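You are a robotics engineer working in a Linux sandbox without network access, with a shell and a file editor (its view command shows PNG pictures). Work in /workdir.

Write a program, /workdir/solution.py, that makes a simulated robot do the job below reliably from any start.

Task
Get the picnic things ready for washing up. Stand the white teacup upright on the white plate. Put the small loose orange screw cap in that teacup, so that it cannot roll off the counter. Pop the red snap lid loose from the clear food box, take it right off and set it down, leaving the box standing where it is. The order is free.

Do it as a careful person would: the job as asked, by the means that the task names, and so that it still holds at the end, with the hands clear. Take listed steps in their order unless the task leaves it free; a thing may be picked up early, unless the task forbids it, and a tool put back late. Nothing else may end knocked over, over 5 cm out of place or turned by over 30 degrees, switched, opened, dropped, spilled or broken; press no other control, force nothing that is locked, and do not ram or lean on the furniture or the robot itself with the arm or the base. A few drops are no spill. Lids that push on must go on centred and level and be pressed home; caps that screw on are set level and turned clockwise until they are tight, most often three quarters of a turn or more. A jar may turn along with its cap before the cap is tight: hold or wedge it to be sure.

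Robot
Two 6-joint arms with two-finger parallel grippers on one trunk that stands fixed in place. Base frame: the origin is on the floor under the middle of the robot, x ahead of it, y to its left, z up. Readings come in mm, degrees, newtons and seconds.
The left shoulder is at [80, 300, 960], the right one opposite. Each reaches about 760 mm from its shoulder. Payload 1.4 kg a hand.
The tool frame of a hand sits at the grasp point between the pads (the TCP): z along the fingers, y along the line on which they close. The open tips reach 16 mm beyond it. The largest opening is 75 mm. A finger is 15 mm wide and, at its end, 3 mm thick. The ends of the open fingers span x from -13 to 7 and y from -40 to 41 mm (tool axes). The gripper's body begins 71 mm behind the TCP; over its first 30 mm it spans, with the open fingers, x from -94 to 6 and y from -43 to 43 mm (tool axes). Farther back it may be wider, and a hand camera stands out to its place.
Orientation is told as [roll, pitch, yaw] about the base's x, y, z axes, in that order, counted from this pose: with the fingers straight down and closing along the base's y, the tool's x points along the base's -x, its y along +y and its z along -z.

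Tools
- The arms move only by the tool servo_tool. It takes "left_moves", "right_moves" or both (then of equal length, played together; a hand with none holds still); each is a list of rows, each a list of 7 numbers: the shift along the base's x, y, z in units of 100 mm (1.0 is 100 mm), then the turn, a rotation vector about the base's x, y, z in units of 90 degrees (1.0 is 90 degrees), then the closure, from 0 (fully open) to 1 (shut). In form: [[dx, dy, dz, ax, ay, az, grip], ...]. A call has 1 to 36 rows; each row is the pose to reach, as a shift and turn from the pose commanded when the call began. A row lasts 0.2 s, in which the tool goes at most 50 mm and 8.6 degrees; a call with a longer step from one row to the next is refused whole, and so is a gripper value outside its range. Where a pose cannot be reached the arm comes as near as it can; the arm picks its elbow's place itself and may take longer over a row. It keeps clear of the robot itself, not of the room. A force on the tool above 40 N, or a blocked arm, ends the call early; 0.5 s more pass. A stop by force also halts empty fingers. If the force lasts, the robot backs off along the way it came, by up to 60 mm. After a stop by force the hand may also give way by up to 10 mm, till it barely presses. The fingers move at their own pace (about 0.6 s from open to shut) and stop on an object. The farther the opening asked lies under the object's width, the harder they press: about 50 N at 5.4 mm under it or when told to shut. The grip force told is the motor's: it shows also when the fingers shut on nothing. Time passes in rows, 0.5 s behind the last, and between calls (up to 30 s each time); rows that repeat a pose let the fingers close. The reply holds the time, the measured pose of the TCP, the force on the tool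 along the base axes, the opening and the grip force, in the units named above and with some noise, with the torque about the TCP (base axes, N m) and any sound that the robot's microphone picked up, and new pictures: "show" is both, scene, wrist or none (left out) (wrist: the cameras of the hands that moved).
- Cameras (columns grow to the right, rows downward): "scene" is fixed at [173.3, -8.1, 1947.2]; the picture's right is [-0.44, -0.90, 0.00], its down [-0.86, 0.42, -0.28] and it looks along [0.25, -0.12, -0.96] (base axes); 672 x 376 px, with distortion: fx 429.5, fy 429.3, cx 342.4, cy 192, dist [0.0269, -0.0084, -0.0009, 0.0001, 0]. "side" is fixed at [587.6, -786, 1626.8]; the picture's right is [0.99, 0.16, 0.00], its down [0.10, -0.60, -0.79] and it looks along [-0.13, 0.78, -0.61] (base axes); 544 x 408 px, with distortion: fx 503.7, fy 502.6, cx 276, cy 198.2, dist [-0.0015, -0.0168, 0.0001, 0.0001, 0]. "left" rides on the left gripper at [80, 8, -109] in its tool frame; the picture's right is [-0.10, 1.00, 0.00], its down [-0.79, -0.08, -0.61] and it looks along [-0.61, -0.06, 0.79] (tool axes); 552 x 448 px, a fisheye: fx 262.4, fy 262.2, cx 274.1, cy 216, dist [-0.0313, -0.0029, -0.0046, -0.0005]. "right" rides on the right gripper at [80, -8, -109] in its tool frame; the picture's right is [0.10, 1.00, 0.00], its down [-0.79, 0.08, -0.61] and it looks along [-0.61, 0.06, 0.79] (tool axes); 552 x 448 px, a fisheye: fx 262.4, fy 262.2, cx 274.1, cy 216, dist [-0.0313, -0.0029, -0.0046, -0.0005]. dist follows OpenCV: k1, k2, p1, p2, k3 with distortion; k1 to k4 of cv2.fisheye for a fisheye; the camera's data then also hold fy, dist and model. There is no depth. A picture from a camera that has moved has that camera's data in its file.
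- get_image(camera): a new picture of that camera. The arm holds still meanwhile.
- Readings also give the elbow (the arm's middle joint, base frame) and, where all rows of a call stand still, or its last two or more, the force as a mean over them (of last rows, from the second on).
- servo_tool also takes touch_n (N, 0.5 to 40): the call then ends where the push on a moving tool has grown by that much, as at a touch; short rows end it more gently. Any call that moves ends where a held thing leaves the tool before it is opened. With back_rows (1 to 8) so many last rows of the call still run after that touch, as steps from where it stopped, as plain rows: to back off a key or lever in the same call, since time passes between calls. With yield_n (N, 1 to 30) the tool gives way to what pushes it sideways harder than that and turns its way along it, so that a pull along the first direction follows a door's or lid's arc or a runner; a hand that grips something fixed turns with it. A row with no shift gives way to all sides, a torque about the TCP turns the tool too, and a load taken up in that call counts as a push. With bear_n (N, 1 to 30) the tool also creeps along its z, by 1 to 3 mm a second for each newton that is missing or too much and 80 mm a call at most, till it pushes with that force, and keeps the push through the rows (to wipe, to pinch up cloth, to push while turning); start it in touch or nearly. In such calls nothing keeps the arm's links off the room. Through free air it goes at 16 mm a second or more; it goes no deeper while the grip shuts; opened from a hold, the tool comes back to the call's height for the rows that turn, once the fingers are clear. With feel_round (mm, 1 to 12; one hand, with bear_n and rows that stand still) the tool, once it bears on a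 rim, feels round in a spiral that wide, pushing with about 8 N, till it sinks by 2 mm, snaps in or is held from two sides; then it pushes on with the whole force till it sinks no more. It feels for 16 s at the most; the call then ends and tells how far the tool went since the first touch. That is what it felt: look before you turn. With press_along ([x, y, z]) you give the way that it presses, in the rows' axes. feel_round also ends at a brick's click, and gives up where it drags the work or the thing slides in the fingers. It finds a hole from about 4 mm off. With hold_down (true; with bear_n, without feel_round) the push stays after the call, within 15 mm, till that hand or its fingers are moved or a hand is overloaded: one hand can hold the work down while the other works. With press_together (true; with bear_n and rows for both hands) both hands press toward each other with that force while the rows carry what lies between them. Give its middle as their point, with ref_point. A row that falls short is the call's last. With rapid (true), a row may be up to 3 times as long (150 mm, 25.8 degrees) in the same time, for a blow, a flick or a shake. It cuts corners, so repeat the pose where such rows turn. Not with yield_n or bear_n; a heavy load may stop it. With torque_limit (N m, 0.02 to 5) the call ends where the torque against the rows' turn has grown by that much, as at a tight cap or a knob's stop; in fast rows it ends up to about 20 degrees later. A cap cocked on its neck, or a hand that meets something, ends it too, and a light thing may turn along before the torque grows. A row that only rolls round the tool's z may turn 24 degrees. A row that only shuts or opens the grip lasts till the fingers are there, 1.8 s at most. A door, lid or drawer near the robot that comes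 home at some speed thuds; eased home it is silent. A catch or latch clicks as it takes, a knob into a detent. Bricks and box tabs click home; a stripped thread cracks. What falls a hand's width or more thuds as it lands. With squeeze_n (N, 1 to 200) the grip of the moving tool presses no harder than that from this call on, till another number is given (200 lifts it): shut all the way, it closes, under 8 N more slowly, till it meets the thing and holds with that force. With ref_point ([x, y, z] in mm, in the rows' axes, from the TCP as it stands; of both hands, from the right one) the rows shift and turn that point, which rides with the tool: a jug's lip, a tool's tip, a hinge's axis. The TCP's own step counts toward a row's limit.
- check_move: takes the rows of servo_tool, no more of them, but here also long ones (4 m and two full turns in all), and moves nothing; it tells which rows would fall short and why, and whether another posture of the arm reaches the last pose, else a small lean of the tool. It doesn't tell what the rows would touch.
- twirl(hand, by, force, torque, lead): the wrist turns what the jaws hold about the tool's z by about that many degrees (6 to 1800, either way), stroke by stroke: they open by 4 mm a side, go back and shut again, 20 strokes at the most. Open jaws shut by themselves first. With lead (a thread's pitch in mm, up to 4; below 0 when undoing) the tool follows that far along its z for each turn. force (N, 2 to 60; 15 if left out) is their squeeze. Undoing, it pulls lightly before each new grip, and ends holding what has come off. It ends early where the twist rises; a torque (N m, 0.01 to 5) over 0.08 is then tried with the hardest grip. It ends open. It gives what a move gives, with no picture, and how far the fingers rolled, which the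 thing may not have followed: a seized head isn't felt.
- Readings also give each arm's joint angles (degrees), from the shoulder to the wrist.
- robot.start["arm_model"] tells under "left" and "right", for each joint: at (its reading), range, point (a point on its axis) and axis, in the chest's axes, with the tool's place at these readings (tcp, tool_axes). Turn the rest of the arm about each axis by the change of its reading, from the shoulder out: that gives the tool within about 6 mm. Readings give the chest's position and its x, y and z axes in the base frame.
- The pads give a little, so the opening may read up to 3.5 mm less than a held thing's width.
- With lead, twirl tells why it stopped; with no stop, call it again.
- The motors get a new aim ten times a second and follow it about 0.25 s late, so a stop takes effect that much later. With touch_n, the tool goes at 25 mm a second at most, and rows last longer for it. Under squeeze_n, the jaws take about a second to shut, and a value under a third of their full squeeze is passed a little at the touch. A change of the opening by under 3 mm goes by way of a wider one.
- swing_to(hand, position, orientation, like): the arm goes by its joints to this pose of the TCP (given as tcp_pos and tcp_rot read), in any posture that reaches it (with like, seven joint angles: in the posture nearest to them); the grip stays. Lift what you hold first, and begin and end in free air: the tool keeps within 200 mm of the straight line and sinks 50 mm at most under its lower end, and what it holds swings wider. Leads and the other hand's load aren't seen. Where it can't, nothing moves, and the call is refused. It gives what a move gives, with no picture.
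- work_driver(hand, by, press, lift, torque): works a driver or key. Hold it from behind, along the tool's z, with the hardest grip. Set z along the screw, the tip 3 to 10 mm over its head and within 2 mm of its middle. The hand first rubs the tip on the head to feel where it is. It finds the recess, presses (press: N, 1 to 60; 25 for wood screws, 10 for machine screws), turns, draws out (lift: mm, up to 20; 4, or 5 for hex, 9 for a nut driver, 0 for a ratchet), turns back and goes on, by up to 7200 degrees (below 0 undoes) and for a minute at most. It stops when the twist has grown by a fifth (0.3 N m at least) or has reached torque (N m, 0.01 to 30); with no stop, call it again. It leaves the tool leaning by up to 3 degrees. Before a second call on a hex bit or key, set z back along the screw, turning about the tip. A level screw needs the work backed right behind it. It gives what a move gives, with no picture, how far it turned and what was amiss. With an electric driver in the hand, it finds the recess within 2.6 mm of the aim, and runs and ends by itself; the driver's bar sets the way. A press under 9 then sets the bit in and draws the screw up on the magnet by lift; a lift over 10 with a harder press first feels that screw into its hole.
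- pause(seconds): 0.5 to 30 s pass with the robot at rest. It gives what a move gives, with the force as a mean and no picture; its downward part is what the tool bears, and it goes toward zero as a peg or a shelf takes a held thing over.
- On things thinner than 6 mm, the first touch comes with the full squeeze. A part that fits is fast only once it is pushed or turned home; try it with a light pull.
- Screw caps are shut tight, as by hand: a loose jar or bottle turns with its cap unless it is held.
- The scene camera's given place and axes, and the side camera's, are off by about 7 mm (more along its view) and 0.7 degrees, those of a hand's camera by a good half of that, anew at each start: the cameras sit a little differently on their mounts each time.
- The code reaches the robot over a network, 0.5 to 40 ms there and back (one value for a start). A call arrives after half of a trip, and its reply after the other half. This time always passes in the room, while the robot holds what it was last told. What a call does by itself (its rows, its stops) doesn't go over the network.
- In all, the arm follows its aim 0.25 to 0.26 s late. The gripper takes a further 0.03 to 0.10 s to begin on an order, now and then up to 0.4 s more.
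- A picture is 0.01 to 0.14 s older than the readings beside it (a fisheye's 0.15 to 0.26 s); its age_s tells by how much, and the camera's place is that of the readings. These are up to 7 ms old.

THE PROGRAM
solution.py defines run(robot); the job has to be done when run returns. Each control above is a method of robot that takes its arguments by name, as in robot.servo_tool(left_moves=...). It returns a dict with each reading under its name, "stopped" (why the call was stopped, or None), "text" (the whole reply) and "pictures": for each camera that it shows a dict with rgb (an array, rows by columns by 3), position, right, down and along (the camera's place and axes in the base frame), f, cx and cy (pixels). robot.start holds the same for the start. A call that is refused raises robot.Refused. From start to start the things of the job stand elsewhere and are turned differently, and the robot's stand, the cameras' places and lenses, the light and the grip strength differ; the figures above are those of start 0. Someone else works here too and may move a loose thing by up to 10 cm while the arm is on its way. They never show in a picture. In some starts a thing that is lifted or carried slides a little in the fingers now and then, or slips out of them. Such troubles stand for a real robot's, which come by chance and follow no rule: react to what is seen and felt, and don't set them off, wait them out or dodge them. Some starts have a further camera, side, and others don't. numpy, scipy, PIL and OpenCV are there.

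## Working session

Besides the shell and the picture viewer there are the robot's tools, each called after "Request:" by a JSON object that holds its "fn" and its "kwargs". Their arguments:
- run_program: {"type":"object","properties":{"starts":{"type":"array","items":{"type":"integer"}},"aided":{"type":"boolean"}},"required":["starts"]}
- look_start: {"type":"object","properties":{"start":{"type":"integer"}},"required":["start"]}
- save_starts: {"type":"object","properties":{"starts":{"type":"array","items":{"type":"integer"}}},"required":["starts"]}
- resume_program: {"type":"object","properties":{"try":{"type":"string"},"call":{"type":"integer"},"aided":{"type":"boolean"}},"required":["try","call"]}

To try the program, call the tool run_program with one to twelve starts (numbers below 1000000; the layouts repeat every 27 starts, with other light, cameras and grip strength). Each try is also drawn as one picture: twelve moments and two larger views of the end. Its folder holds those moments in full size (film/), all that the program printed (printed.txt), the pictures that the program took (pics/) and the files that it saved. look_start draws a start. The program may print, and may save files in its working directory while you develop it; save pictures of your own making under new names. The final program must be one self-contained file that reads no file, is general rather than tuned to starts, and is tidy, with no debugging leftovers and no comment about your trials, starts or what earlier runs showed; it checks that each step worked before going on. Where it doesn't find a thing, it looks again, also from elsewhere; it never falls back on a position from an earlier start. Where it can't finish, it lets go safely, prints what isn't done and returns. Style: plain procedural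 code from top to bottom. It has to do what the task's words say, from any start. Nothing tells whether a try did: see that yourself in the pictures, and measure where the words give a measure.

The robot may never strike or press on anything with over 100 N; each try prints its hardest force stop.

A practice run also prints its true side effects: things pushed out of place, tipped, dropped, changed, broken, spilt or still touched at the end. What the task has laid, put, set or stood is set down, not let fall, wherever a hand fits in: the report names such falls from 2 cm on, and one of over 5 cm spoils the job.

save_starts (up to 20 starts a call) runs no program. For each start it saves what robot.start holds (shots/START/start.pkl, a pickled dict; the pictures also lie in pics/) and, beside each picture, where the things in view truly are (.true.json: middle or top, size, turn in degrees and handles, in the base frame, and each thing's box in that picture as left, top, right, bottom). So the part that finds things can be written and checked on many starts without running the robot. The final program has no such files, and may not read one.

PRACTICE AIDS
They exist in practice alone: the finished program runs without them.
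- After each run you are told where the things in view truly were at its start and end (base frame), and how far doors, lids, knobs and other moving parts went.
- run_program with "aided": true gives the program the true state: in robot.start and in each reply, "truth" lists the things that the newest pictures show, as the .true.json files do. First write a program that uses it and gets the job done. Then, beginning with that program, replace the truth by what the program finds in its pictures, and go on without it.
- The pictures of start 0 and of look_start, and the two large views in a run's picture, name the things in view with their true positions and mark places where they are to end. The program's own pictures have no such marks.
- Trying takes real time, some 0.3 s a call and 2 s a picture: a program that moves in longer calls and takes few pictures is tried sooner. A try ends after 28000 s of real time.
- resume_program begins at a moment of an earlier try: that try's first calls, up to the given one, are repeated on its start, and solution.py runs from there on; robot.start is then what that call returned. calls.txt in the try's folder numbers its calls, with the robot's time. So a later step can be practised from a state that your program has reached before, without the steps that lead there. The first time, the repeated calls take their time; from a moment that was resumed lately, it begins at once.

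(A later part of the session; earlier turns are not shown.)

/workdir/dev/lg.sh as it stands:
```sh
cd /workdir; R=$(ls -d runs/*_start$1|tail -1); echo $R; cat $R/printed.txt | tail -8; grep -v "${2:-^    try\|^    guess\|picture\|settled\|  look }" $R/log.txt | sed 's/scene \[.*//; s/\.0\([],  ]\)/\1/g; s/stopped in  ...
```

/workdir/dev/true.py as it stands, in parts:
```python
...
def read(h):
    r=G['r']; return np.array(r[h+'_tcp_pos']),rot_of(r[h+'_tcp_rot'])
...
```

Request:
{"fn": "run_program", "kwargs": {"starts": [2,6,16,7], "aided": true}}

```text
start 2: the program ran to its end; ended at 142 s after 123 calls; force stops 0; side effects: none; picture: runs/031_start2/film.png
truly, at the start (base frame, mm): teacup middle [500.0, 328.0, 945.0], turned 72.0 degrees; side plate middle [620.0, 90.0, 924.0], turned -90.0 degrees; orange bottle cap middle [479.0, -137.0, 922.0], turned 24.0 degrees; food box middle [580.0, -150.0, 944.0], turned -90.0 degrees; blue snack bag middle [482.0, 706.0, 940.0], turned 166.0 degrees
truly, at the end (base frame, mm): teacup middle [500.0, 328.0, 945.0], turned 72.0 degrees; side plate middle [620.0, 90.0, 924.0], turned -90.0 degrees; orange bottle cap middle [479.0, -137.0, 922.0], turned 24.0 degrees; food box middle [577.0, -126.0, 944.0], turned -89.0 degrees; lid middle [577.0, -126.0, 975.0], turned -89.0 degrees; kitchen scale tare button middle [694.0, -275.0, 933.0], slid to -0.0 (shut 0.0, open 2.0); kitchen scale middle [780.0, -220.0, 923.0], turned -90.0 degrees; kettle switch middle [783.0, 12.0, 952.0], turned to 0.0 degrees (shut 0.0, open 14.0); blue snack bag middle [482.0, 706.0, 940.0], turned 166.0 degrees; slice of bread middle [719.0, -420.0, 933.0]; bread board middle [720.0, -420.0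, 920.0], turned -90.0 degrees; kettle middle [880.0, 37.0, 1028.0], turned -90.0 degrees; kettle base middle [880.0, 68.0, 925.0], turned -90.0 degrees; kettle lid middle [881.0, 65.0, 1129.0], turned to -0.0 degrees (shut 0.0, open 82.0); jar of rice middle [965.0, -150.0, 993.0], turned -90.0 degrees
truly, parts that move: kitchen scale tare button slides from 0 (shut) to 2 (open) mm: -0 at the start, -0 to -0 on the way, -0 at the end; kettle switch turns from 0 (shut) to 14 (open) degrees: 0 at the start, 0 to 0 on the way, 0 at the end; toaster cancel button slides from 0 (shut) to 2 (open) mm: -0 at the start, -0 to -0 on the way, -0 at the end; toaster browning dial turns from 0 (shut) to 250 (open) degrees: 100 at the start, 100 to 100 on the way, 100 at the end; kettle lid turns from 0 (shut) to 82 (open) degrees: -0 at the start, -0 to -0 on the way, -0 at the end

start 6: the program ran to its end; ended at 40 s after 28 calls; force stops 0; side effects: none; picture: runs/031_start6/film.png
truly, at the start (base frame, mm): teacup middle [476.0, 152.0, 945.0], turned 160.0 degrees; side plate middle [639.0, -99.0, 924.0], turned 179.0 degrees; orange bottle cap middle [497.0, -252.0, 922.0], turned -13.0 degrees; food box middle [580.0, -300.0, 944.0], turned -90.0 degrees; blue snack bag middle [482.0, 556.0, 940.0], turned 166.0 degrees; lid middle [580.0, -300.0, 973.0], turned -90.0 degrees; towel drawer middle [629.0, 349.0, 783.0], slid to -0.0 (shut 0.0, open 450.0)
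truly, at the end (base frame, mm): teacup middle [476.0, 152.0, 945.0], turned 160.0 degrees; side plate middle [639.0, -99.0, 924.0], turned 179.0 degrees; orange bottle cap middle [497.0, -252.0, 922.0], turned -13.0 degrees; food box middle [580.0, -289.0, 944.0], turned -89.0 degrees; lid middle [579.0, -289.0, 973.0], turned -89.0 degrees; kitchen scale tare button middle [694.0, -425.0, 933.0], slid to -0.0 (shut 0.0, open 2.0); slice of bread middle [719.0, -570.0, 933.0]; bread board middle [720.0, -570.0, 920.0], turned -90.0 degrees; kitchen scale middle [780.0, -370.0, 923.0], turned -90.0 degrees; blue snack bag middle [482.0, 556.0, 940.0], turned 166.0 degrees; kettle switch middle [783.0, -138.0, 952.0], turned to 0.0 degrees (shut 0.0, open 14.0); toaster cancel button middle [735.0, -750.0, 952.0], slid to -0.0 (shut 0.0, open 2.0); egg middle [920.0, -550.0, 943.0], turned -90.0 degrees; cereal bowl middle [920.0, -550.0, 948.0], turned -90.0 degrees; oil bottle middle [975.0, -410.0, 1023.0], turned -90.0 degrees; jar of rice middle [965.0, -300.0, 993.0], turned -90.0 degrees
truly, parts that move: towel drawer slides from 0 (shut) to 450 (open) mm: -0 at the start, -0 to -0 on the way, -0 at the end; kitchen scale tare button slides from 0 (shut) to 2 (open) mm: -0 at the start, -0 to -0 on the way, -0 at the end; kettle switch turns from 0 (shut) to 14 (open) degrees: 0 at the start, 0 to 0 on the way, 0 at the end; toaster cancel button slides from 0 (shut) to 2 (open) mm: -0 at the start, -0 to -0 on the way, -0 at the end
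Trouble: the lid is still on fast.

start 16: the program ran to its end; ended at 43 s after 30 calls; force stops 0; side effects: none; picture: runs/031_start16/film.png
truly, at the start (base frame, mm): teacup middle [464.0, 68.0, 945.0], turned -178.0 degrees; side plate middle [620.0, -110.0, 924.0], turned -90.0 degrees; orange bottle cap middle [467.0, -342.0, 922.0], turned 17.0 degrees; food box middle [580.0, -350.0, 944.0], turned -90.0 degrees; blue snack bag middle [482.0, 506.0, 940.0], turned 166.0 degrees; lid middle [580.0, -350.0, 973.0], turned -90.0 degrees; towel drawer middle [629.0, 299.0, 783.0], slid to -0.0 (shut 0.0, open 450.0)
truly, at the end (base frame, mm): teacup middle [464.0, 68.0, 945.0], turned -178.0 degrees; side plate middle [620.0, -110.0, 924.0], turned -90.0 degrees; orange bottle cap middle [467.0, -342.0, 922.0], turned 17.0 degrees; food box middle [581.0, -334.0, 944.0], turned -88.0 degrees; lid middle [581.0, -334.0, 973.0], turned -88.0 degrees; kitchen scale tare button middle [694.0, -475.0, 933.0], slid to -0.0 (shut 0.0, open 2.0); blue snack bag middle [482.0, 506.0, 940.0], turned 166.0 degrees; slice of bread middle [719.0, -620.0, 933.0]; bread board middle [720.0, -620.0, 920.0], turned -90.0 degrees; kitchen scale middle [780.0, -420.0, 923.0], turned -90.0 degrees; kettle switch middle [783.0, -188.0, 952.0], turned to 0.0 degrees (shut 0.0, open 14.0); toaster cancel button middle [735.0, -800.0, 952.0], slid to -0.0 (shut 0.0, open 2.0); egg middle [920.0, -600.0, 943.0], turned -90.0 degrees; cereal bowl middle [920.0, -600.0, 948.0], turned -90.0 degrees; oil bottle middle [975.0, -460.0, 1023.0], turned -90.0 degrees; jar of rice middle [965.0, -350.0, 993.0], turned -90.0 degrees
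truly, parts that move: towel drawer slides from 0 (shut) to 450 (open) mm: -0 at the start, -0 to -0 on the way, -0 at the end; kitchen scale tare button slides from 0 (shut) to 2 (open) mm: -0 at the start, -0 to -0 on the way, -0 at the end; kettle switch turns from 0 (shut) to 14 (open) degrees: 0 at the start, 0 to 0 on the way, 0 at the end; toaster cancel button slides from 0 (shut) to 2 (open) mm: -0 at the start, -0 to -0 on the way, -0 at the end
Trouble: the lid is still on fast.

start 7: the program ran to its end; ended at 41 s after 30 calls; force stops 0; side effects: none; picture: runs/031_start7/film.png
truly, at the start (base frame, mm): teacup middle [520.0, 261.0, 945.0], turned 80.0 degrees; side plate middle [497.0, 22.0, 924.0], turned 67.0 degrees; orange bottle cap middle [458.0, -195.0, 922.0], turned -107.0 degrees; food box middle [580.0, -250.0, 944.0], turned -90.0 degrees; blue snack bag middle [482.0, 606.0, 940.0], turned 166.0 degrees; lid middle [580.0, -250.0, 973.0], turned -90.0 degrees; towel drawer middle [629.0, 399.0, 783.0], slid to -0.0 (shut 0.0, open 450.0)
truly, at the end (base frame, mm): teacup middle [520.0, 261.0, 945.0], turned 80.0 degrees; side plate middle [497.0, 22.0, 924.0], turned 67.0 degrees; orange bottle cap middle [458.0, -195.0, 922.0], turned -107.0 degrees; food box middle [582.0, -240.0, 944.0], turned -88.0 degrees; lid middle [582.0, -239.0, 973.0], turned -88.0 degrees; kitchen scale tare button middle [694.0, -375.0, 933.0], slid to -0.0 (shut 0.0, open 2.0); slice of bread middle [719.0, -520.0, 933.0]; bread board middle [720.0, -520.0, 920.0], turned -90.0 degrees; kitchen scale middle [780.0, -320.0, 923.0], turned -90.0 degrees; blue snack bag middle [482.0, 606.0, 940.0], turned 166.0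 degrees; kettle switch middle [783.0, -88.0, 952.0], turned to 0.0 degrees (shut 0.0, open 14.0); toaster cancel button middle [735.0, -700.0, 952.0], slid to -0.0 (shut 0.0, open 2.0); egg middle [920.0, -500.0, 943.0], turned -90.0 degrees; cereal bowl middle [920.0, -500.0, 948.0], turned -90.0 degrees; oil bottle middle [975.0, -360.0, 1023.0], turned -90.0 degrees; jar of rice middle [965.0, -250.0, 993.0], turned -90.0 degrees
truly, parts that move: towel drawer slides from 0 (shut) to 450 (open) mm: -0 at the start, -0 to -0 on the way, -0 at the end; kitchen scale tare button slides from 0 (shut) to 2 (open) mm: -0 at the start, -0 to -0 on the way, -0 at the end; kettle switch turns from 0 (shut) to 14 (open) degrees: 0 at the start, 0 to 0 on the way, 0 at the end; toaster cancel button slides from 0 (shut) to 2 (open) mm: -0 at the start, -0 to -0 on the way, -0 at the end
Trouble: the lid is still on fast.
```

```bash
cd /workdir; for s in 2 6 16 7; do grep "DEPTH\|heard\|POPP\|TROUB\|TIPS\|TRUE popped\|TRUE extra\| way\|stopped" runs/031_start$s/log.txt | uniq | sed 's/\.0\([],  ]\)/\1/g' | cut -c1-170; echo; done
```

```text
  way 19.5 0 3.9
  way 19.5 0 3.0
  TIPS [-4.3, -47, 10.4] open 74.9 box [580, -150, 944] -90 0
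      r t 33.7 [571.3, -195.2, 932.1] open 68.3 F [-6.3, -0.5, 2.4]  heard: pop
  POPPED 6 False 68.3
  TRUE popped box [577, -131, 944] -89 0 lid [577, -131, 975] -89 0
      r t 37.1 [572.5, -193.5, 933.3] open 63.8 F [2.7, 0.5, 0.8] stopped in row 2 (right hand): the held thing left the tool; the commanded pose is now the measured one 
  TRUE extra box [579, -126, 945] -89 1 lid [579, -126, 975] -89 1
DEPTH 47.1 dz -1 pic 13 latched False [([580, -126, 944], 0), ([580, -126, 975], 0)] -> [([580, -126, 944], 0), ([580, -126, 979], 5)] foot 45 42 21.4
DEPTH 45.7 dz 1.9 pic 17 latched False [([580, -126, 944], 0), ([579, -126, 975], 0)] -> [([580, -126, 944], 0), ([581, -127, 979], 9)] foot 45 42 22.7
DEPTH 45.9 dz 0.5 pic 22 latched False [([580, -126, 944], 0), ([579, -127, 975], 0)] -> [([580, -126, 944], 0), ([581, -126, 979], 8)] foot 46 44 22.6
DEPTH 45.2 dz 0 pic 27 latched False [([580, -126, 944], 0), ([580, -126, 975], 0)] -> [([580, -126, 944], 0), ([581, -126, 979], 6)] foot 43 42 22.0
DEPTH 43.8 dz 1.6 pic 32 latched False [([580, -126, 944], 0), ([580, -126, 975], 0)] -> [([579, -126, 948], 5), ([582, -126, 979], 7)] foot 48 35 22.0
DEPTH 41.6 dz -1.8 pic 37 latched False [([577, -126, 944], 0), ([577, -126, 975], 0)] -> [([577, -126, 945], 2), ([578, -126, 977], 3)] foot 44 53 22.0

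  way 22.5 4 3.2
  way 22.5 3 2.4
  TIPS [-4.4, -43.8, 13] open 74.6 box [580, -299, 944] -90 0
      r t 30.1 [580.7, -347, 933.7] open 71.3 F [-5, 1.3, -0.5]  heard: pop
  POPPED 1 False 71.3
  TRUE popped box [580, -291, 945] -89 1 lid [579, -290, 974] -89 1
  TRUE extra box [580, -289, 945] -89 2 lid [579, -289, 974] -89 1
      r t 34.8 [580.7, -346.6, 934.1] open 75 F [-2.1, 0.8, 1.2]  heard: snap
TROUBLE the lid is still on fast

  way 22.5 3 2.4
  way 22.5 4 3.2
  TIPS [-5.9, -47.6, 12.9] open 75 box [580, -350, 944] -90 0
      r t 32.9 [562.7, -403.2, 934] open 65.5 F [5.7, -5.1, 5.2]  heard: pop
  POPPED 4 False 65.5
  TRUE popped box [581, -339, 945] -88 2 lid [580, -338, 974] -88 2
  TRUE extra box [581, -334, 944] -88 0 lid [581, -334, 973] -88 0
      r t 38.3 [564.5, -404.9, 934.8] open 74.9 F [-2.2, 1.3, 1.4]  heard: snap
TROUBLE the lid is still on fast

  way 22.5 0 0.0
  TIPS [-5.8, -47.4, 9.2] open 75 box [580, -248, 944] -90 0
      r t 31.9 [575, -304.5, 932] open 66.7 F [-5.1, 1, 0.6]  heard: pop
  POPPED 5 False 66.7
  TRUE popped box [582, -242, 945] -89 0 lid [582, -241, 973] -89 1
      r t 35.3 [574.6, -304.9, 930.8] open 62.6 F [-5.1, 1.2, -0.8] stopped in row 2 (right hand): the held thing left the tool; the commanded pose is now the measured on
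  TRUE extra box [582, -240, 944] -88 0 lid [582, -239, 973] -88 0
TROUBLE the lid is still on fast
```

```bash
cd /workdir; grep " 30.1 s" runs/031_start6/calls.txt; grep " 32.9 s" runs/031_start16/calls.txt;  grep " 31.9 s" runs/031_start7/calls.txt; for s in 2 7; do grep -v "^    try\|^    guess\|settled\|  look " runs/031_start$s/log.txt | sed 's/\.0\([],  ]\)/\1/g' | awk '/TIPS/{n++} n>=1' | head -16| cut -c1-110; done; grep -o "heard: [a-z, ]*" runs/031_start7/log.txt
cat > solution.py <<'E'
import numpy as np
def run(robot):
    def go(tag,rows,**k):
        r=robot.servo_tool(right_moves=rows,show="wrist",**k)
        print(tag,r["right_tcp_pos"],r["right_tcp_rot"],r["right_opening"],r.get("heard"),[(t["centre"],t["tilt"]) for n in("food box","lid") for t in r["truth"] if t["name"]==n and t["centre"][0]<800])
    print(robot.start["right_tcp_pos"],robot.start["right_tcp_rot"])
    go("up+open",[[0,0,.10,0,0,0,0]]*3)
    go("back",[[-.04,-.09,0,0,0,0,0],[-.08,-.18,0,0,0,0,0],[-.1,-.25,0,0,0,0,0]])
    robot.get_image(camera="scene")
E
```

```text
20 30.1 s servo_tool
21 30.1 s get_image
23 32.9 s servo_tool
24 32.9 s get_image
23 31.9 s servo_tool
24 31.9 s get_image
  TIPS [-4.3, -47, 10.4] open 74.9 box [580, -150, 944] -90 0
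      r t 26.2 [569, -202.2, 930.7] open 69.6 F [-2.8, -1.4, 2.3]  
      r t 28.1 [568.8, -201.6, 930.5] open 68.7 F [-3.4, -0.1, 4.1]  
    lever [-2.4, 46, 67.5, 58.1, 123.5, -110.1]
      r t 29 [569.1, -200.7, 931] open 68.6 F [-5.3, -0.5, 1.7]  
    lever [-1.9, 46.4, 66, 59.7, 121.6, -110.3]
      r t 30 [569.8, -198.6, 931.3] open 68.5 F [-3.6, -0.9, 2.8]  
    lever [-1.4, 46.9, 64.3, 61.4, 119.6, -110.4]
      r t 30.9 [569.9, -198.2, 931.4] open 68.5 F [-5.3, -0.5, 1.9]  
    lever [-0.9, 47.4, 62.7, 63, 117.7, -110.6]
      r t 31.8 [569.9, -197.8, 932] open 68.4 F [-5.7, -0.3, 2.3]  
    lever [-0.4, 48, 60.9, 64.7, 115.7, -110.9]
      r t 32.8 [570.7, -196.4, 932] open 68.1 F [-3, -1.9, 3.1]  
    lever [0.2, 48.7, 59, 66.4, 113.8, -111.1]
      r t 33.7 [571.3, -195.2, 932.1] open 68.3 F [-6.3, -0.5, 2.4]  heard: pop
    picture 6 right
  TIPS [-5.8, -47.4, 9.2] open 75 box [580, -248, 944] -90 0
      r t 25.3 [570.7, -310.9, 929.6] open 67.2 F [-6.8, 1.4, 0.3]  
      r t 27.2 [571.4, -310.2, 929.9] open 66.7 F [-6.7, 1.5, -0.4]  
    lever [-15.5, 53, 52.5, 72.1, 124.6, -101.8]
      r t 28.1 [571.9, -307.6, 930.4] open 66.6 F [-6.2, 1.9, -1.3]  
    lever [-15, 53.4, 50.9, 73.4, 122.7, -102.1]
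      r t 29.1 [572.6, -306.8, 931] open 66.6 F [-6.4, 1.6, 0.3]  
    lever [-14.5, 53.9, 49.2, 74.8, 120.7, -102.4]
      r t 30 [573.9, -306.1, 931.2] open 66.6 F [-6.2, 0.9, 0.1]  
    lever [-14, 54.5, 47.4, 76.2, 118.7, -102.8]
      r t 30.9 [573.9, -305.3, 931.5] open 66.7 F [-5.5, 0.6, 0.7]  
    lever [-13.5, 55.2, 45.4, 77.7, 116.8, -103.1]
      r t 31.9 [575, -304.5, 932] open 66.7 F [-5.1, 1, 0.6]  heard: pop
    picture 6 right
  POPPED 5 False 66.7
  TRUE popped box [582, -242, 945] -89 0 lid [582, -241, 973] -89 1
heard: pop
heard: snap 
```

Request:
{"fn": "resume_program", "kwargs": {"try": "031_start6", "call": 20, "aided": true}}

```text
start 6: the program ran to its end; ended at 32 s after 3 calls; force stops 0; side effects: none; picture: runs/032_start6/film.png
truly, at the start (base frame, mm): teacup middle [476.0, 152.0, 945.0], turned 160.0 degrees; side plate middle [639.0, -99.0, 924.0], turned 179.0 degrees; orange bottle cap middle [497.0, -252.0, 922.0], turned -13.0 degrees; food box middle [580.0, -300.0, 944.0], turned -90.0 degrees; blue snack bag middle [482.0, 556.0, 940.0], turned 166.0 degrees; lid middle [580.0, -300.0, 973.0], turned -90.0 degrees; towel drawer middle [629.0, 349.0, 783.0], slid to -0.0 (shut 0.0, open 450.0)
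truly, at the end (base frame, mm): teacup middle [476.0, 152.0, 945.0], turned 160.0 degrees; side plate middle [639.0, -99.0, 924.0], turned 179.0 degrees; orange bottle cap middle [497.0, -252.0, 922.0], turned -13.0 degrees; food box middle [579.0, -290.0, 944.0], turned -90.0 degrees; lid middle [579.0, -290.0, 973.0], turned -90.0 degrees; kitchen scale tare button middle [694.0, -425.0, 933.0], slid to -0.0 (shut 0.0, open 2.0); kitchen scale middle [780.0, -370.0, 923.0], turned -90.0 degrees; slice of bread middle [719.0, -570.0, 933.0]; bread board middle [720.0, -570.0, 920.0], turned -90.0 degrees; blue snack bag middle [482.0, 556.0, 940.0], turned 166.0 degrees; kettle switch middle [783.0, -138.0, 952.0], turned to 0.0 degrees (shut 0.0, open 14.0); cereal bowl middle [920.0, -550.0, 948.0], turned -90.0 degrees; jar of rice middle [965.0, -300.0, 993.0], turned -90.0 degrees; kettle middle [880.0, -113.0, 1028.0], turned -90.0 degrees; oil bottle middle [975.0, -410.0, 1023.0], turned -90.0 degrees; toaster cancel button middle [735.0, -750.0, 952.0], slid to -0.0 (shut 0.0, open 2.0)
truly, parts that move: towel drawer slides from 0 (shut) to 450 (open) mm: -0 at the start, -0 to -0 on the way, -0 at the end; kitchen scale tare button slides from 0 (shut) to 2 (open) mm: -0 at the start, -0 to -0 on the way, -0 at the end; kettle switch turns from 0 (shut) to 14 (open) degrees: 0 at the start, 0 to 0 on the way, 0 at the end; toaster cancel button slides from 0 (shut) to 2 (open) mm: -0 at the start, -0 to -0 on the way, -0 at the end
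[574.1, -345.8, 935.5] [3.8, 36.6, -107.7]
up+open [573.2, -345.9, 936.3] [3.5, 35.5, -107.8] 75.2 snap [([580.0, -290.0, 944.0], 0), ([580.0, -290.0, 973.0], 0)]
back [564.4, -367.3, 942.3] [4.4, 35.3, -107.0] 75.2 None [([579.0, -290.0, 944.0], 0), ([579.0, -290.0, 973.0], 0)]
```

Request:
{"fn": "resume_program", "kwargs": {"try": "031_start7", "call": 23, "aided": true}}

```text
start 7: the program ran to its end; ended at 34 s after 3 calls; force stops 0; side effects: none; picture: runs/033_start7/film.png
truly, at the start (base frame, mm): teacup middle [520.0, 261.0, 945.0], turned 80.0 degrees; side plate middle [497.0, 22.0, 924.0], turned 67.0 degrees; orange bottle cap middle [458.0, -195.0, 922.0], turned -107.0 degrees; food box middle [580.0, -250.0, 944.0], turned -90.0 degrees; blue snack bag middle [482.0, 606.0, 940.0], turned 166.0 degrees; lid middle [580.0, -250.0, 973.0], turned -90.0 degrees; towel drawer middle [629.0, 399.0, 783.0], slid to -0.0 (shut 0.0, open 450.0)
truly, at the end (base frame, mm): teacup middle [520.0, 261.0, 945.0], turned 80.0 degrees; side plate middle [497.0, 22.0, 924.0], turned 67.0 degrees; orange bottle cap middle [458.0, -195.0, 922.0], turned -107.0 degrees; food box middle [583.0, -242.0, 944.0], turned -89.0 degrees; lid middle [582.0, -242.0, 973.0], turned -88.0 degrees; kitchen scale tare button middle [694.0, -375.0, 933.0], slid to -0.0 (shut 0.0, open 2.0); kitchen scale middle [780.0, -320.0, 923.0], turned -90.0 degrees; slice of bread middle [719.0, -520.0, 933.0]; bread board middle [720.0, -520.0, 920.0], turned -90.0 degrees; blue snack bag middle [482.0, 606.0, 940.0], turned 166.0 degrees; kettle switch middle [783.0, -88.0, 952.0], turned to 0.0 degrees (shut 0.0, open 14.0); egg middle [920.0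, -500.0, 943.0], turned -90.0 degrees; cereal bowl middle [920.0, -500.0, 948.0], turned -90.0 degrees; jar of rice middle [965.0, -250.0, 993.0], turned -90.0 degrees; toaster cancel button middle [735.0, -700.0, 952.0], slid to -0.0 (shut 0.0, open 2.0); kettle middle [880.0, -63.0, 1028.0], turned -90.0 degrees
truly, parts that move: towel drawer slides from 0 (shut) to 450 (open) mm: -0 at the start, -0 to -0 on the way, -0 at the end; kitchen scale tare button slides from 0 (shut) to 2 (open) mm: -0 at the start, -0 to -0 on the way, -0 at the end; kettle switch turns from 0 (shut) to 14 (open) degrees: 0 at the start, 0 to 0 on the way, 0 at the end; toaster cancel button slides from 0 (shut) to 2 (open) mm: -0 at the start, -0 to -0 on the way, -0 at the end
[578.6, -307.0, 935.6] [-4.1, 29.2, -117.3]
up+open [577.4, -309.1, 936.2] [-4.5, 27.2, -117.7] 75.0 snap [([583.0, -242.0, 944.0], 0), ([582.0, -242.0, 973.0], 0)]
back [569.4, -327.6, 934.3] [-4.4, 27.3, -117.0] 75.0 None [([583.0, -242.0, 944.0], 0), ([582.0, -242.0, 973.0], 0)]
```

```bash
cd /workdir; python3 - <<'E'
import numpy as np
np.set_printoptions(suppress=True,linewidth=200,precision=2)
for s in (2,7,6):
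    print(s)
    for l in open(f'runs/031_start{s}/joints.txt').read().split('\n')[2:11]:
        if not l:continue
        v=np.array(l.split()[1:],float);st,aim,goal,aims,rd,side,lead=v[:42].reshape(7,6)
        print(int(v[42]),'move',(goal-st).round(1),'aim-read',aims-rd,'miss',goal-rd)
E
```

```text
2
0 move [  29.6   41.1  -39.9   -2.    36.2 -101.8] aim-read [ 0.11  0.34  0.25 -0.22  0.64 -0.19] miss [-0.08 -0.19  0.68  0.18  0.34  0.1 ]
0 move [  2.5  -0.3  16.  -16.2   0.4  -1.3] aim-read [ 0.13  0.88  0.21 -0.22  0.54  0.11] miss [-0.06  0.35 -0.26  0.18 -0.01  0.4 ]
0 move [ 2.2  1.1  1.6 -4.  -0.4 -2.4] aim-read [ 0.66  0.66  0.84 -0.87 -0.53 -0.56] miss [ 0.47 -0.14  0.37 -0.47 -0.48 -0.27]
0 move [ 2.5  0.6 -0.8 -1.4 -0.8 -2.6] aim-read [ 0.69  0.96 -0.2  -0.6  -0.7  -0.47] miss [ 0.24  0.16  0.    0.05 -0.17  0.08]
1 move [ 0.2  0.2 -0.1  0.1 -0.5  0.1] aim-read [ 0.7   0.95  0.22 -0.81 -0.8   0.05] miss [ 0.01 -0.01  0.42 -0.21 -0.1   0.  ]
1 move [ 0.  -0.   0.4 -0.1 -0.1  0.1] aim-read [ 0.74  1.08  0.78 -0.61 -0.98  0.16] miss [ 0.04  0.13  0.08  0.2  -0.18  0.11]
0 move [ 1.1  0.1  0.3 -0.8  0.  -1.2] aim-read [ 1.2   0.88  1.11 -1.08 -0.34 -0.38] miss [ 0.75  0.08  0.41 -0.43  0.21  0.07]
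1 move [ 0.8  0.1  0.4 -0.4  0.2  0.1] aim-read [ 1.6   0.96  1.33 -1.2  -0.04 -0.36] miss [ 0.4   0.08  0.23 -0.12 -0.09  0.01]
1 move [ 0.4  0.1  0.2 -0.1  0.   0. ] aim-read [ 1.65  1.16  1.12 -0.65 -0.25 -0.03] miss [ 0.06  0.2  -0.21  0.55 -0.21  0.34]
7
0 move [  18.2   41.4  -39.5   -2.1   37.8 -103.9] aim-read [ 0.3   0.75 -0.69 -0.06  0.51 -0.44] miss [ 0.12  0.19 -0.23  0.34  0.21 -0.02]
0 move [ 2.2  9.7 -3.8  0.3 -0.4  9.2] aim-read [ 0.22  0.77 -0.57 -0.01 -0.19  0.36] miss [-0.08  0.02  0.13 -0.41 -0.1   0.2 ]
0 move [ 2.2 -0.8  4.9 -6.1 -0.2 -2.6] aim-read [ 0.33 -0.39  0.38 -0.23 -0.41  0.01] miss [ 0.03 -0.06  0.18  0.17 -0.22  0.25]
0 move [ 2.  -0.7  1.3 -1.9 -0.2 -2.4] aim-read [ 0.87 -0.35  0.46 -0.41 -0.24 -0.33] miss [ 0.54  0.05  0.07 -0.01  0.17 -0.09]
1 move [ 0.5  0.   0.1 -0.  -0.  -0.1] aim-read [ 1.22 -0.14  0.23 -0.09 -0.23 -0.25] miss [ 0.35  0.2  -0.23  0.32  0.01  0.08]
1 move [ 0.4  0.2 -0.2  0.3  0.   0.1] aim-read [ 0.32  0.81 -0.52  0.33 -0.17  0.36] miss [-0.9   0.11 -0.08 -0.06  0.05  0.1 ]
0 move [ 0.1  0.1  0.2 -0.7  0.2 -1. ] aim-read [ 0.67  1.03 -0.23 -0.31 -0.29 -0.38] miss [ 0.22  0.23 -0.61  0.1  -0.48 -0.14]
1 move [ 0.2  0.2 -0.6  0.  -0.2 -0.1] aim-read [ 0.77  0.68  0.04 -0.92 -0.53 -0.56] miss [ 0.1  -0.35  0.57 -0.61 -0.12 -0.17]
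0 move [-10.5 -14.8  14.1  -3.4  11.1  -3.3] aim-read [-0.28 -0.77 -0.28  0.32 -0.22 -0.19] miss [ 0.08 -0.28 -0.48  0.47 -0.17 -0.14]
6
0 move [  14.1   41.1  -39.6   -6.4   35.7 -100.8] aim-read [ 0.19  0.68 -0.28 -0.29  0.67 -0.17] miss [-0.01  0.13  0.17  0.23  0.37  0.13]
0 move [ 1.1 12.  -7.3  4.8  1.4 15.3] aim-read [ 0.18  1.01 -0.82  0.62  0.3   0.68] miss [-0.02  0.33 -0.37  0.35 -0.25  0.38]
0 move [ 2.3  2.5 -0.9 -1.  -0.2  1. ] aim-read [ 0.27  0.43  0.5  -0.86 -0.19  0.33] miss [ 0.07 -0.37  1.2  -0.68 -0.14 -0.22]
0 move [ 2.1 -1.4  3.1 -3.  -0.2 -2.7] aim-read [ 0.3   0.15  0.35 -0.43 -0.09 -0.32] miss [ 0.03  0.45 -0.15  0.22  0.1  -0.27]
1 move [ 0.   0.4 -0.1  0.1 -0.1 -0.6] aim-read [ 0.33  1.26 -0.87  0.62 -0.31 -0.17] miss [ 0.03  0.46 -0.47  0.47 -0.12  0.16]
1 move [ 0.   0.5 -0.5  0.5 -0.1  0.2] aim-read [ 0.37  1.49 -0.98  0.82 -0.5   0.34] miss [ 0.04  0.23 -0.11  0.2  -0.19  0.07]
0 move [ 1.   0.   0.5 -0.8 -0.  -0.8] aim-read [ 1.18  0.91  0.54 -0.67 -0.5  -0.66] miss [ 0.8   0.11  0.34 -0.52  0.   -0.41]
1 move [ 0.8  0.1  0.4 -0.6 -0.  -0.4] aim-read [ 1.44  0.81  1.45 -1.52 -0.17 -0.48] miss [ 0.26 -0.11  0.91 -0.84  0.33  0.18]
1 move [ 0.3 -0.1  0.9 -0.8  0.2  0.2] aim-read [ 1.13  0.71  0.25 -0.41 -0.28  0.06] miss [-0.31  0.89 -1.19  1.1  -0.38  0.12]
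```

```bash
cd /workdir; cat > dev/v3.py <<'E'
import numpy as np
from scipy.spatial.transform import Rotation as Ro
D=np.diag([-1.,1,-1])
def run(robot):
    G={'r':robot.start}
    def R(): return Ro.from_euler('xyz',G['r']['right_tcp_rot'],degrees=True).as_matrix()@D
    def go(tag,rows,**k):
        r=G['r']=robot.servo_tool(right_moves=np.array(rows).tolist(),show="wrist",**k)
        print(tag,r["right_tcp_pos"],r["right_tcp_rot"],r["right_opening"],r.get("heard"),r["right_wrist_torque"],*[(np.array(t["centre"],int).tolist(),t["tilt"]) for n in("food box","lid") for t in r["truth"] if t["name"]==n and t["centre"][0]<800],(r['stopped'] or '')[25:60])
        return r
    def lever(deg,sink,**k): return go("lever",[[0,0,-sink/100,*(-deg/90*R()[:,1]),1]]*2,ref_point=(R()@[7,0,13]).tolist(),**k)
    #X
    for i in range(5):
        if lever(2,1.5)['right_opening']<62:break
    #Y
    go("open",[[0,0,.05,0,0,0,0]]*3)
    go("back",[[-.04,-.09,0,0,0,0,0],[-.08,-.18,0,0,0,0,0],[-.1,-.25,0,0,0,0,0]])
    robot.get_image(camera="scene")
E
cp dev/v3.py solution.py
```

```text
(no output)
```

Request:
{"fn": "resume_program", "kwargs": {"try": "031_start6", "call": 20, "aided": true}}

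```text
start 6: the program ran to its end; ended at 39 s after 8 calls; force stops 0; side effects: none; picture: runs/034_start6/film.png
truly, at the start (base frame, mm): teacup middle [476.0, 152.0, 945.0], turned 160.0 degrees; side plate middle [639.0, -99.0, 924.0], turned 179.0 degrees; orange bottle cap middle [497.0, -252.0, 922.0], turned -13.0 degrees; food box middle [580.0, -300.0, 944.0], turned -90.0 degrees; blue snack bag middle [482.0, 556.0, 940.0], turned 166.0 degrees; lid middle [580.0, -300.0, 973.0], turned -90.0 degrees; towel drawer middle [629.0, 349.0, 783.0], slid to -0.0 (shut 0.0, open 450.0)
truly, at the end (base frame, mm): teacup middle [476.0, 152.0, 945.0], turned 160.0 degrees; side plate middle [639.0, -99.0, 924.0], turned 179.0 degrees; orange bottle cap middle [497.0, -252.0, 922.0], turned -13.0 degrees; food box middle [582.0, -281.0, 944.0], turned -87.0 degrees; lid middle [582.0, -281.0, 975.0], turned -87.0 degrees; kitchen scale tare button middle [694.0, -425.0, 933.0], slid to -0.0 (shut 0.0, open 2.0); kitchen scale middle [780.0, -370.0, 923.0], turned -90.0 degrees; slice of bread middle [719.0, -570.0, 933.0]; bread board middle [720.0, -570.0, 920.0], turned -90.0 degrees; blue snack bag middle [482.0, 556.0, 940.0], turned 166.0 degrees; kettle switch middle [783.0, -138.0, 952.0], turned to 0.0 degrees (shut 0.0, open 14.0); cereal bowl middle [920.0, -550.0, 948.0], turned -90.0 degrees; jar of rice middle [965.0, -300.0, 993.0], turned -90.0 degrees; kettle middle [880.0, -113.0, 1028.0], turned -90.0 degrees; oil bottle middle [975.0, -410.0, 1023.0], turned -90.0 degrees; kettle base middle [880.0, -82.0, 925.0], turned -90.0 degrees
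truly, parts that move: towel drawer slides from 0 (shut) to 450 (open) mm: -0 at the start, -0 to -0 on the way, -0 at the end; kitchen scale tare button slides from 0 (shut) to 2 (open) mm: -0 at the start, -0 to -0 on the way, -0 at the end; kettle switch turns from 0 (shut) to 14 (open) degrees: 0 at the start, 0 to 0 on the way, 0 at the end
lever [574.3, -344.9, 935.3] [3.7, 35.4, -107.9] 71.4 None [0.25, 0.07, 0.1] ([580, -290, 945], 1) ([579, -289, 974], 1) 
lever [574.9, -343.8, 935.8] [3.7, 32.9, -108.0] 70.0 None [0.1, 0.08, 0.06] ([580, -288, 946], 3) ([579, -288, 985], 7) 
lever [574.7, -343.6, 935.4] [3.4, 31.9, -108.4] 69.3 None [0.23, 0.11, 0.01] ([580, -287, 946], 3) ([579, -288, 987], 8) 
lever [574.7, -343.7, 935.0] [3.9, 28.9, -108.0] 64.7 None [0.13, 0.17, 0.05] ([580, -284, 948], 6) ([577, -283, 978], 5) 
lever [574.3, -343.1, 934.1] [3.9, 27.0, -107.9] 63.8 None [0.18, 0.07, 0.03] ([580, -282, 948], 5) ([578, -282, 978], 5) 
open [575.7, -343.6, 935.7] [4.5, 25.9, -107.5] 75.0 None [0.08, -0.02, 0.02] ([582, -282, 944], 0) ([582, -282, 975], 0) 
back [566.8, -361.9, 935.2] [3.6, 25.8, -107.6] 75.0 None [0.02, -0.03, -0.07] ([582, -281, 944], 0) ([582, -281, 975], 0)
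```

Request:
{"fn": "resume_program", "kwargs": {"try": "031_start7", "call": 23, "aided": true}}

```text
start 7: the program ran to its end; ended at 39 s after 7 calls; force stops 0; side effects: none; picture: runs/035_start7/film.png
truly, at the start (base frame, mm): teacup middle [520.0, 261.0, 945.0], turned 80.0 degrees; side plate middle [497.0, 22.0, 924.0], turned 67.0 degrees; orange bottle cap middle [458.0, -195.0, 922.0], turned -107.0 degrees; food box middle [580.0, -250.0, 944.0], turned -90.0 degrees; blue snack bag middle [482.0, 606.0, 940.0], turned 166.0 degrees; lid middle [580.0, -250.0, 973.0], turned -90.0 degrees; towel drawer middle [629.0, 399.0, 783.0], slid to -0.0 (shut 0.0, open 450.0)
truly, at the end (base frame, mm): teacup middle [520.0, 261.0, 945.0], turned 80.0 degrees; side plate middle [497.0, 22.0, 924.0], turned 67.0 degrees; orange bottle cap middle [458.0, -195.0, 922.0], turned -107.0 degrees; food box middle [585.0, -234.0, 944.0], turned -88.0 degrees; lid middle [585.0, -234.0, 975.0], turned -88.0 degrees; kitchen scale tare button middle [694.0, -375.0, 933.0], slid to -0.0 (shut 0.0, open 2.0); kitchen scale middle [780.0, -320.0, 923.0], turned -90.0 degrees; slice of bread middle [719.0, -520.0, 933.0]; bread board middle [720.0, -520.0, 920.0], turned -90.0 degrees; blue snack bag middle [482.0, 606.0, 940.0], turned 166.0 degrees; kettle switch middle [783.0, -88.0, 952.0], turned to 0.0 degrees (shut 0.0, open 14.0); egg middle [920.0, -500.0, 943.0], turned -90.0 degrees; cereal bowl middle [920.0, -500.0, 948.0], turned -90.0 degrees; jar of rice middle [965.0, -250.0, 993.0], turned -90.0 degrees; kettle middle [880.0, -63.0, 1028.0], turned -90.0 degrees; oil bottle middle [975.0, -360.0, 1023.0], turned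 -90.0 degrees
truly, parts that move: towel drawer slides from 0 (shut) to 450 (open) mm: -0 at the start, -0 to -0 on the way, -0 at the end; kitchen scale tare button slides from 0 (shut) to 2 (open) mm: -0 at the start, -0 to -0 on the way, -0 at the end; kettle switch turns from 0 (shut) to 14 (open) degrees: 0 at the start, 0 to 0 on the way, 0 at the end
lever [579.9, -305.5, 935.9] [-4.0, 27.4, -117.3] 66.3 None [0.35, -0.06, 0.04] ([583, -240, 945], 1) ([583, -240, 981], 4) 
lever [580.3, -304.2, 936.3] [-4.0, 26.4, -117.5] 66.2 None [0.41, -0.05, -0.02] ([584, -239, 945], 1) ([584, -238, 981], 4) 
lever [581.4, -303.4, 939.6] [-3.6, 24.6, -116.9] 66.1 None [0.45, -0.07, 0.02] ([585, -237, 947], 2) ([585, -236, 983], 2) 
lever [580.0, -304.5, 932.7] [-3.4, 21.1, -116.7] 59.7 None [0.12, 0.09, 0.11] ([585, -234, 945], 1) ([585, -234, 975], 1) 
open [584.0, -306.5, 934.2] [-2.3, 20.3, -116.4] 74.9 None [0.09, 0.05, 0.04] ([585, -234, 944], 0) ([585, -234, 975], 0) 
back [579.6, -314.9, 933.4] [-3.0, 22.2, -116.6] 74.9 None [0.08, 0.07, -0.19] ([585, -234, 944], 0) ([585, -234, 975], 0)
```

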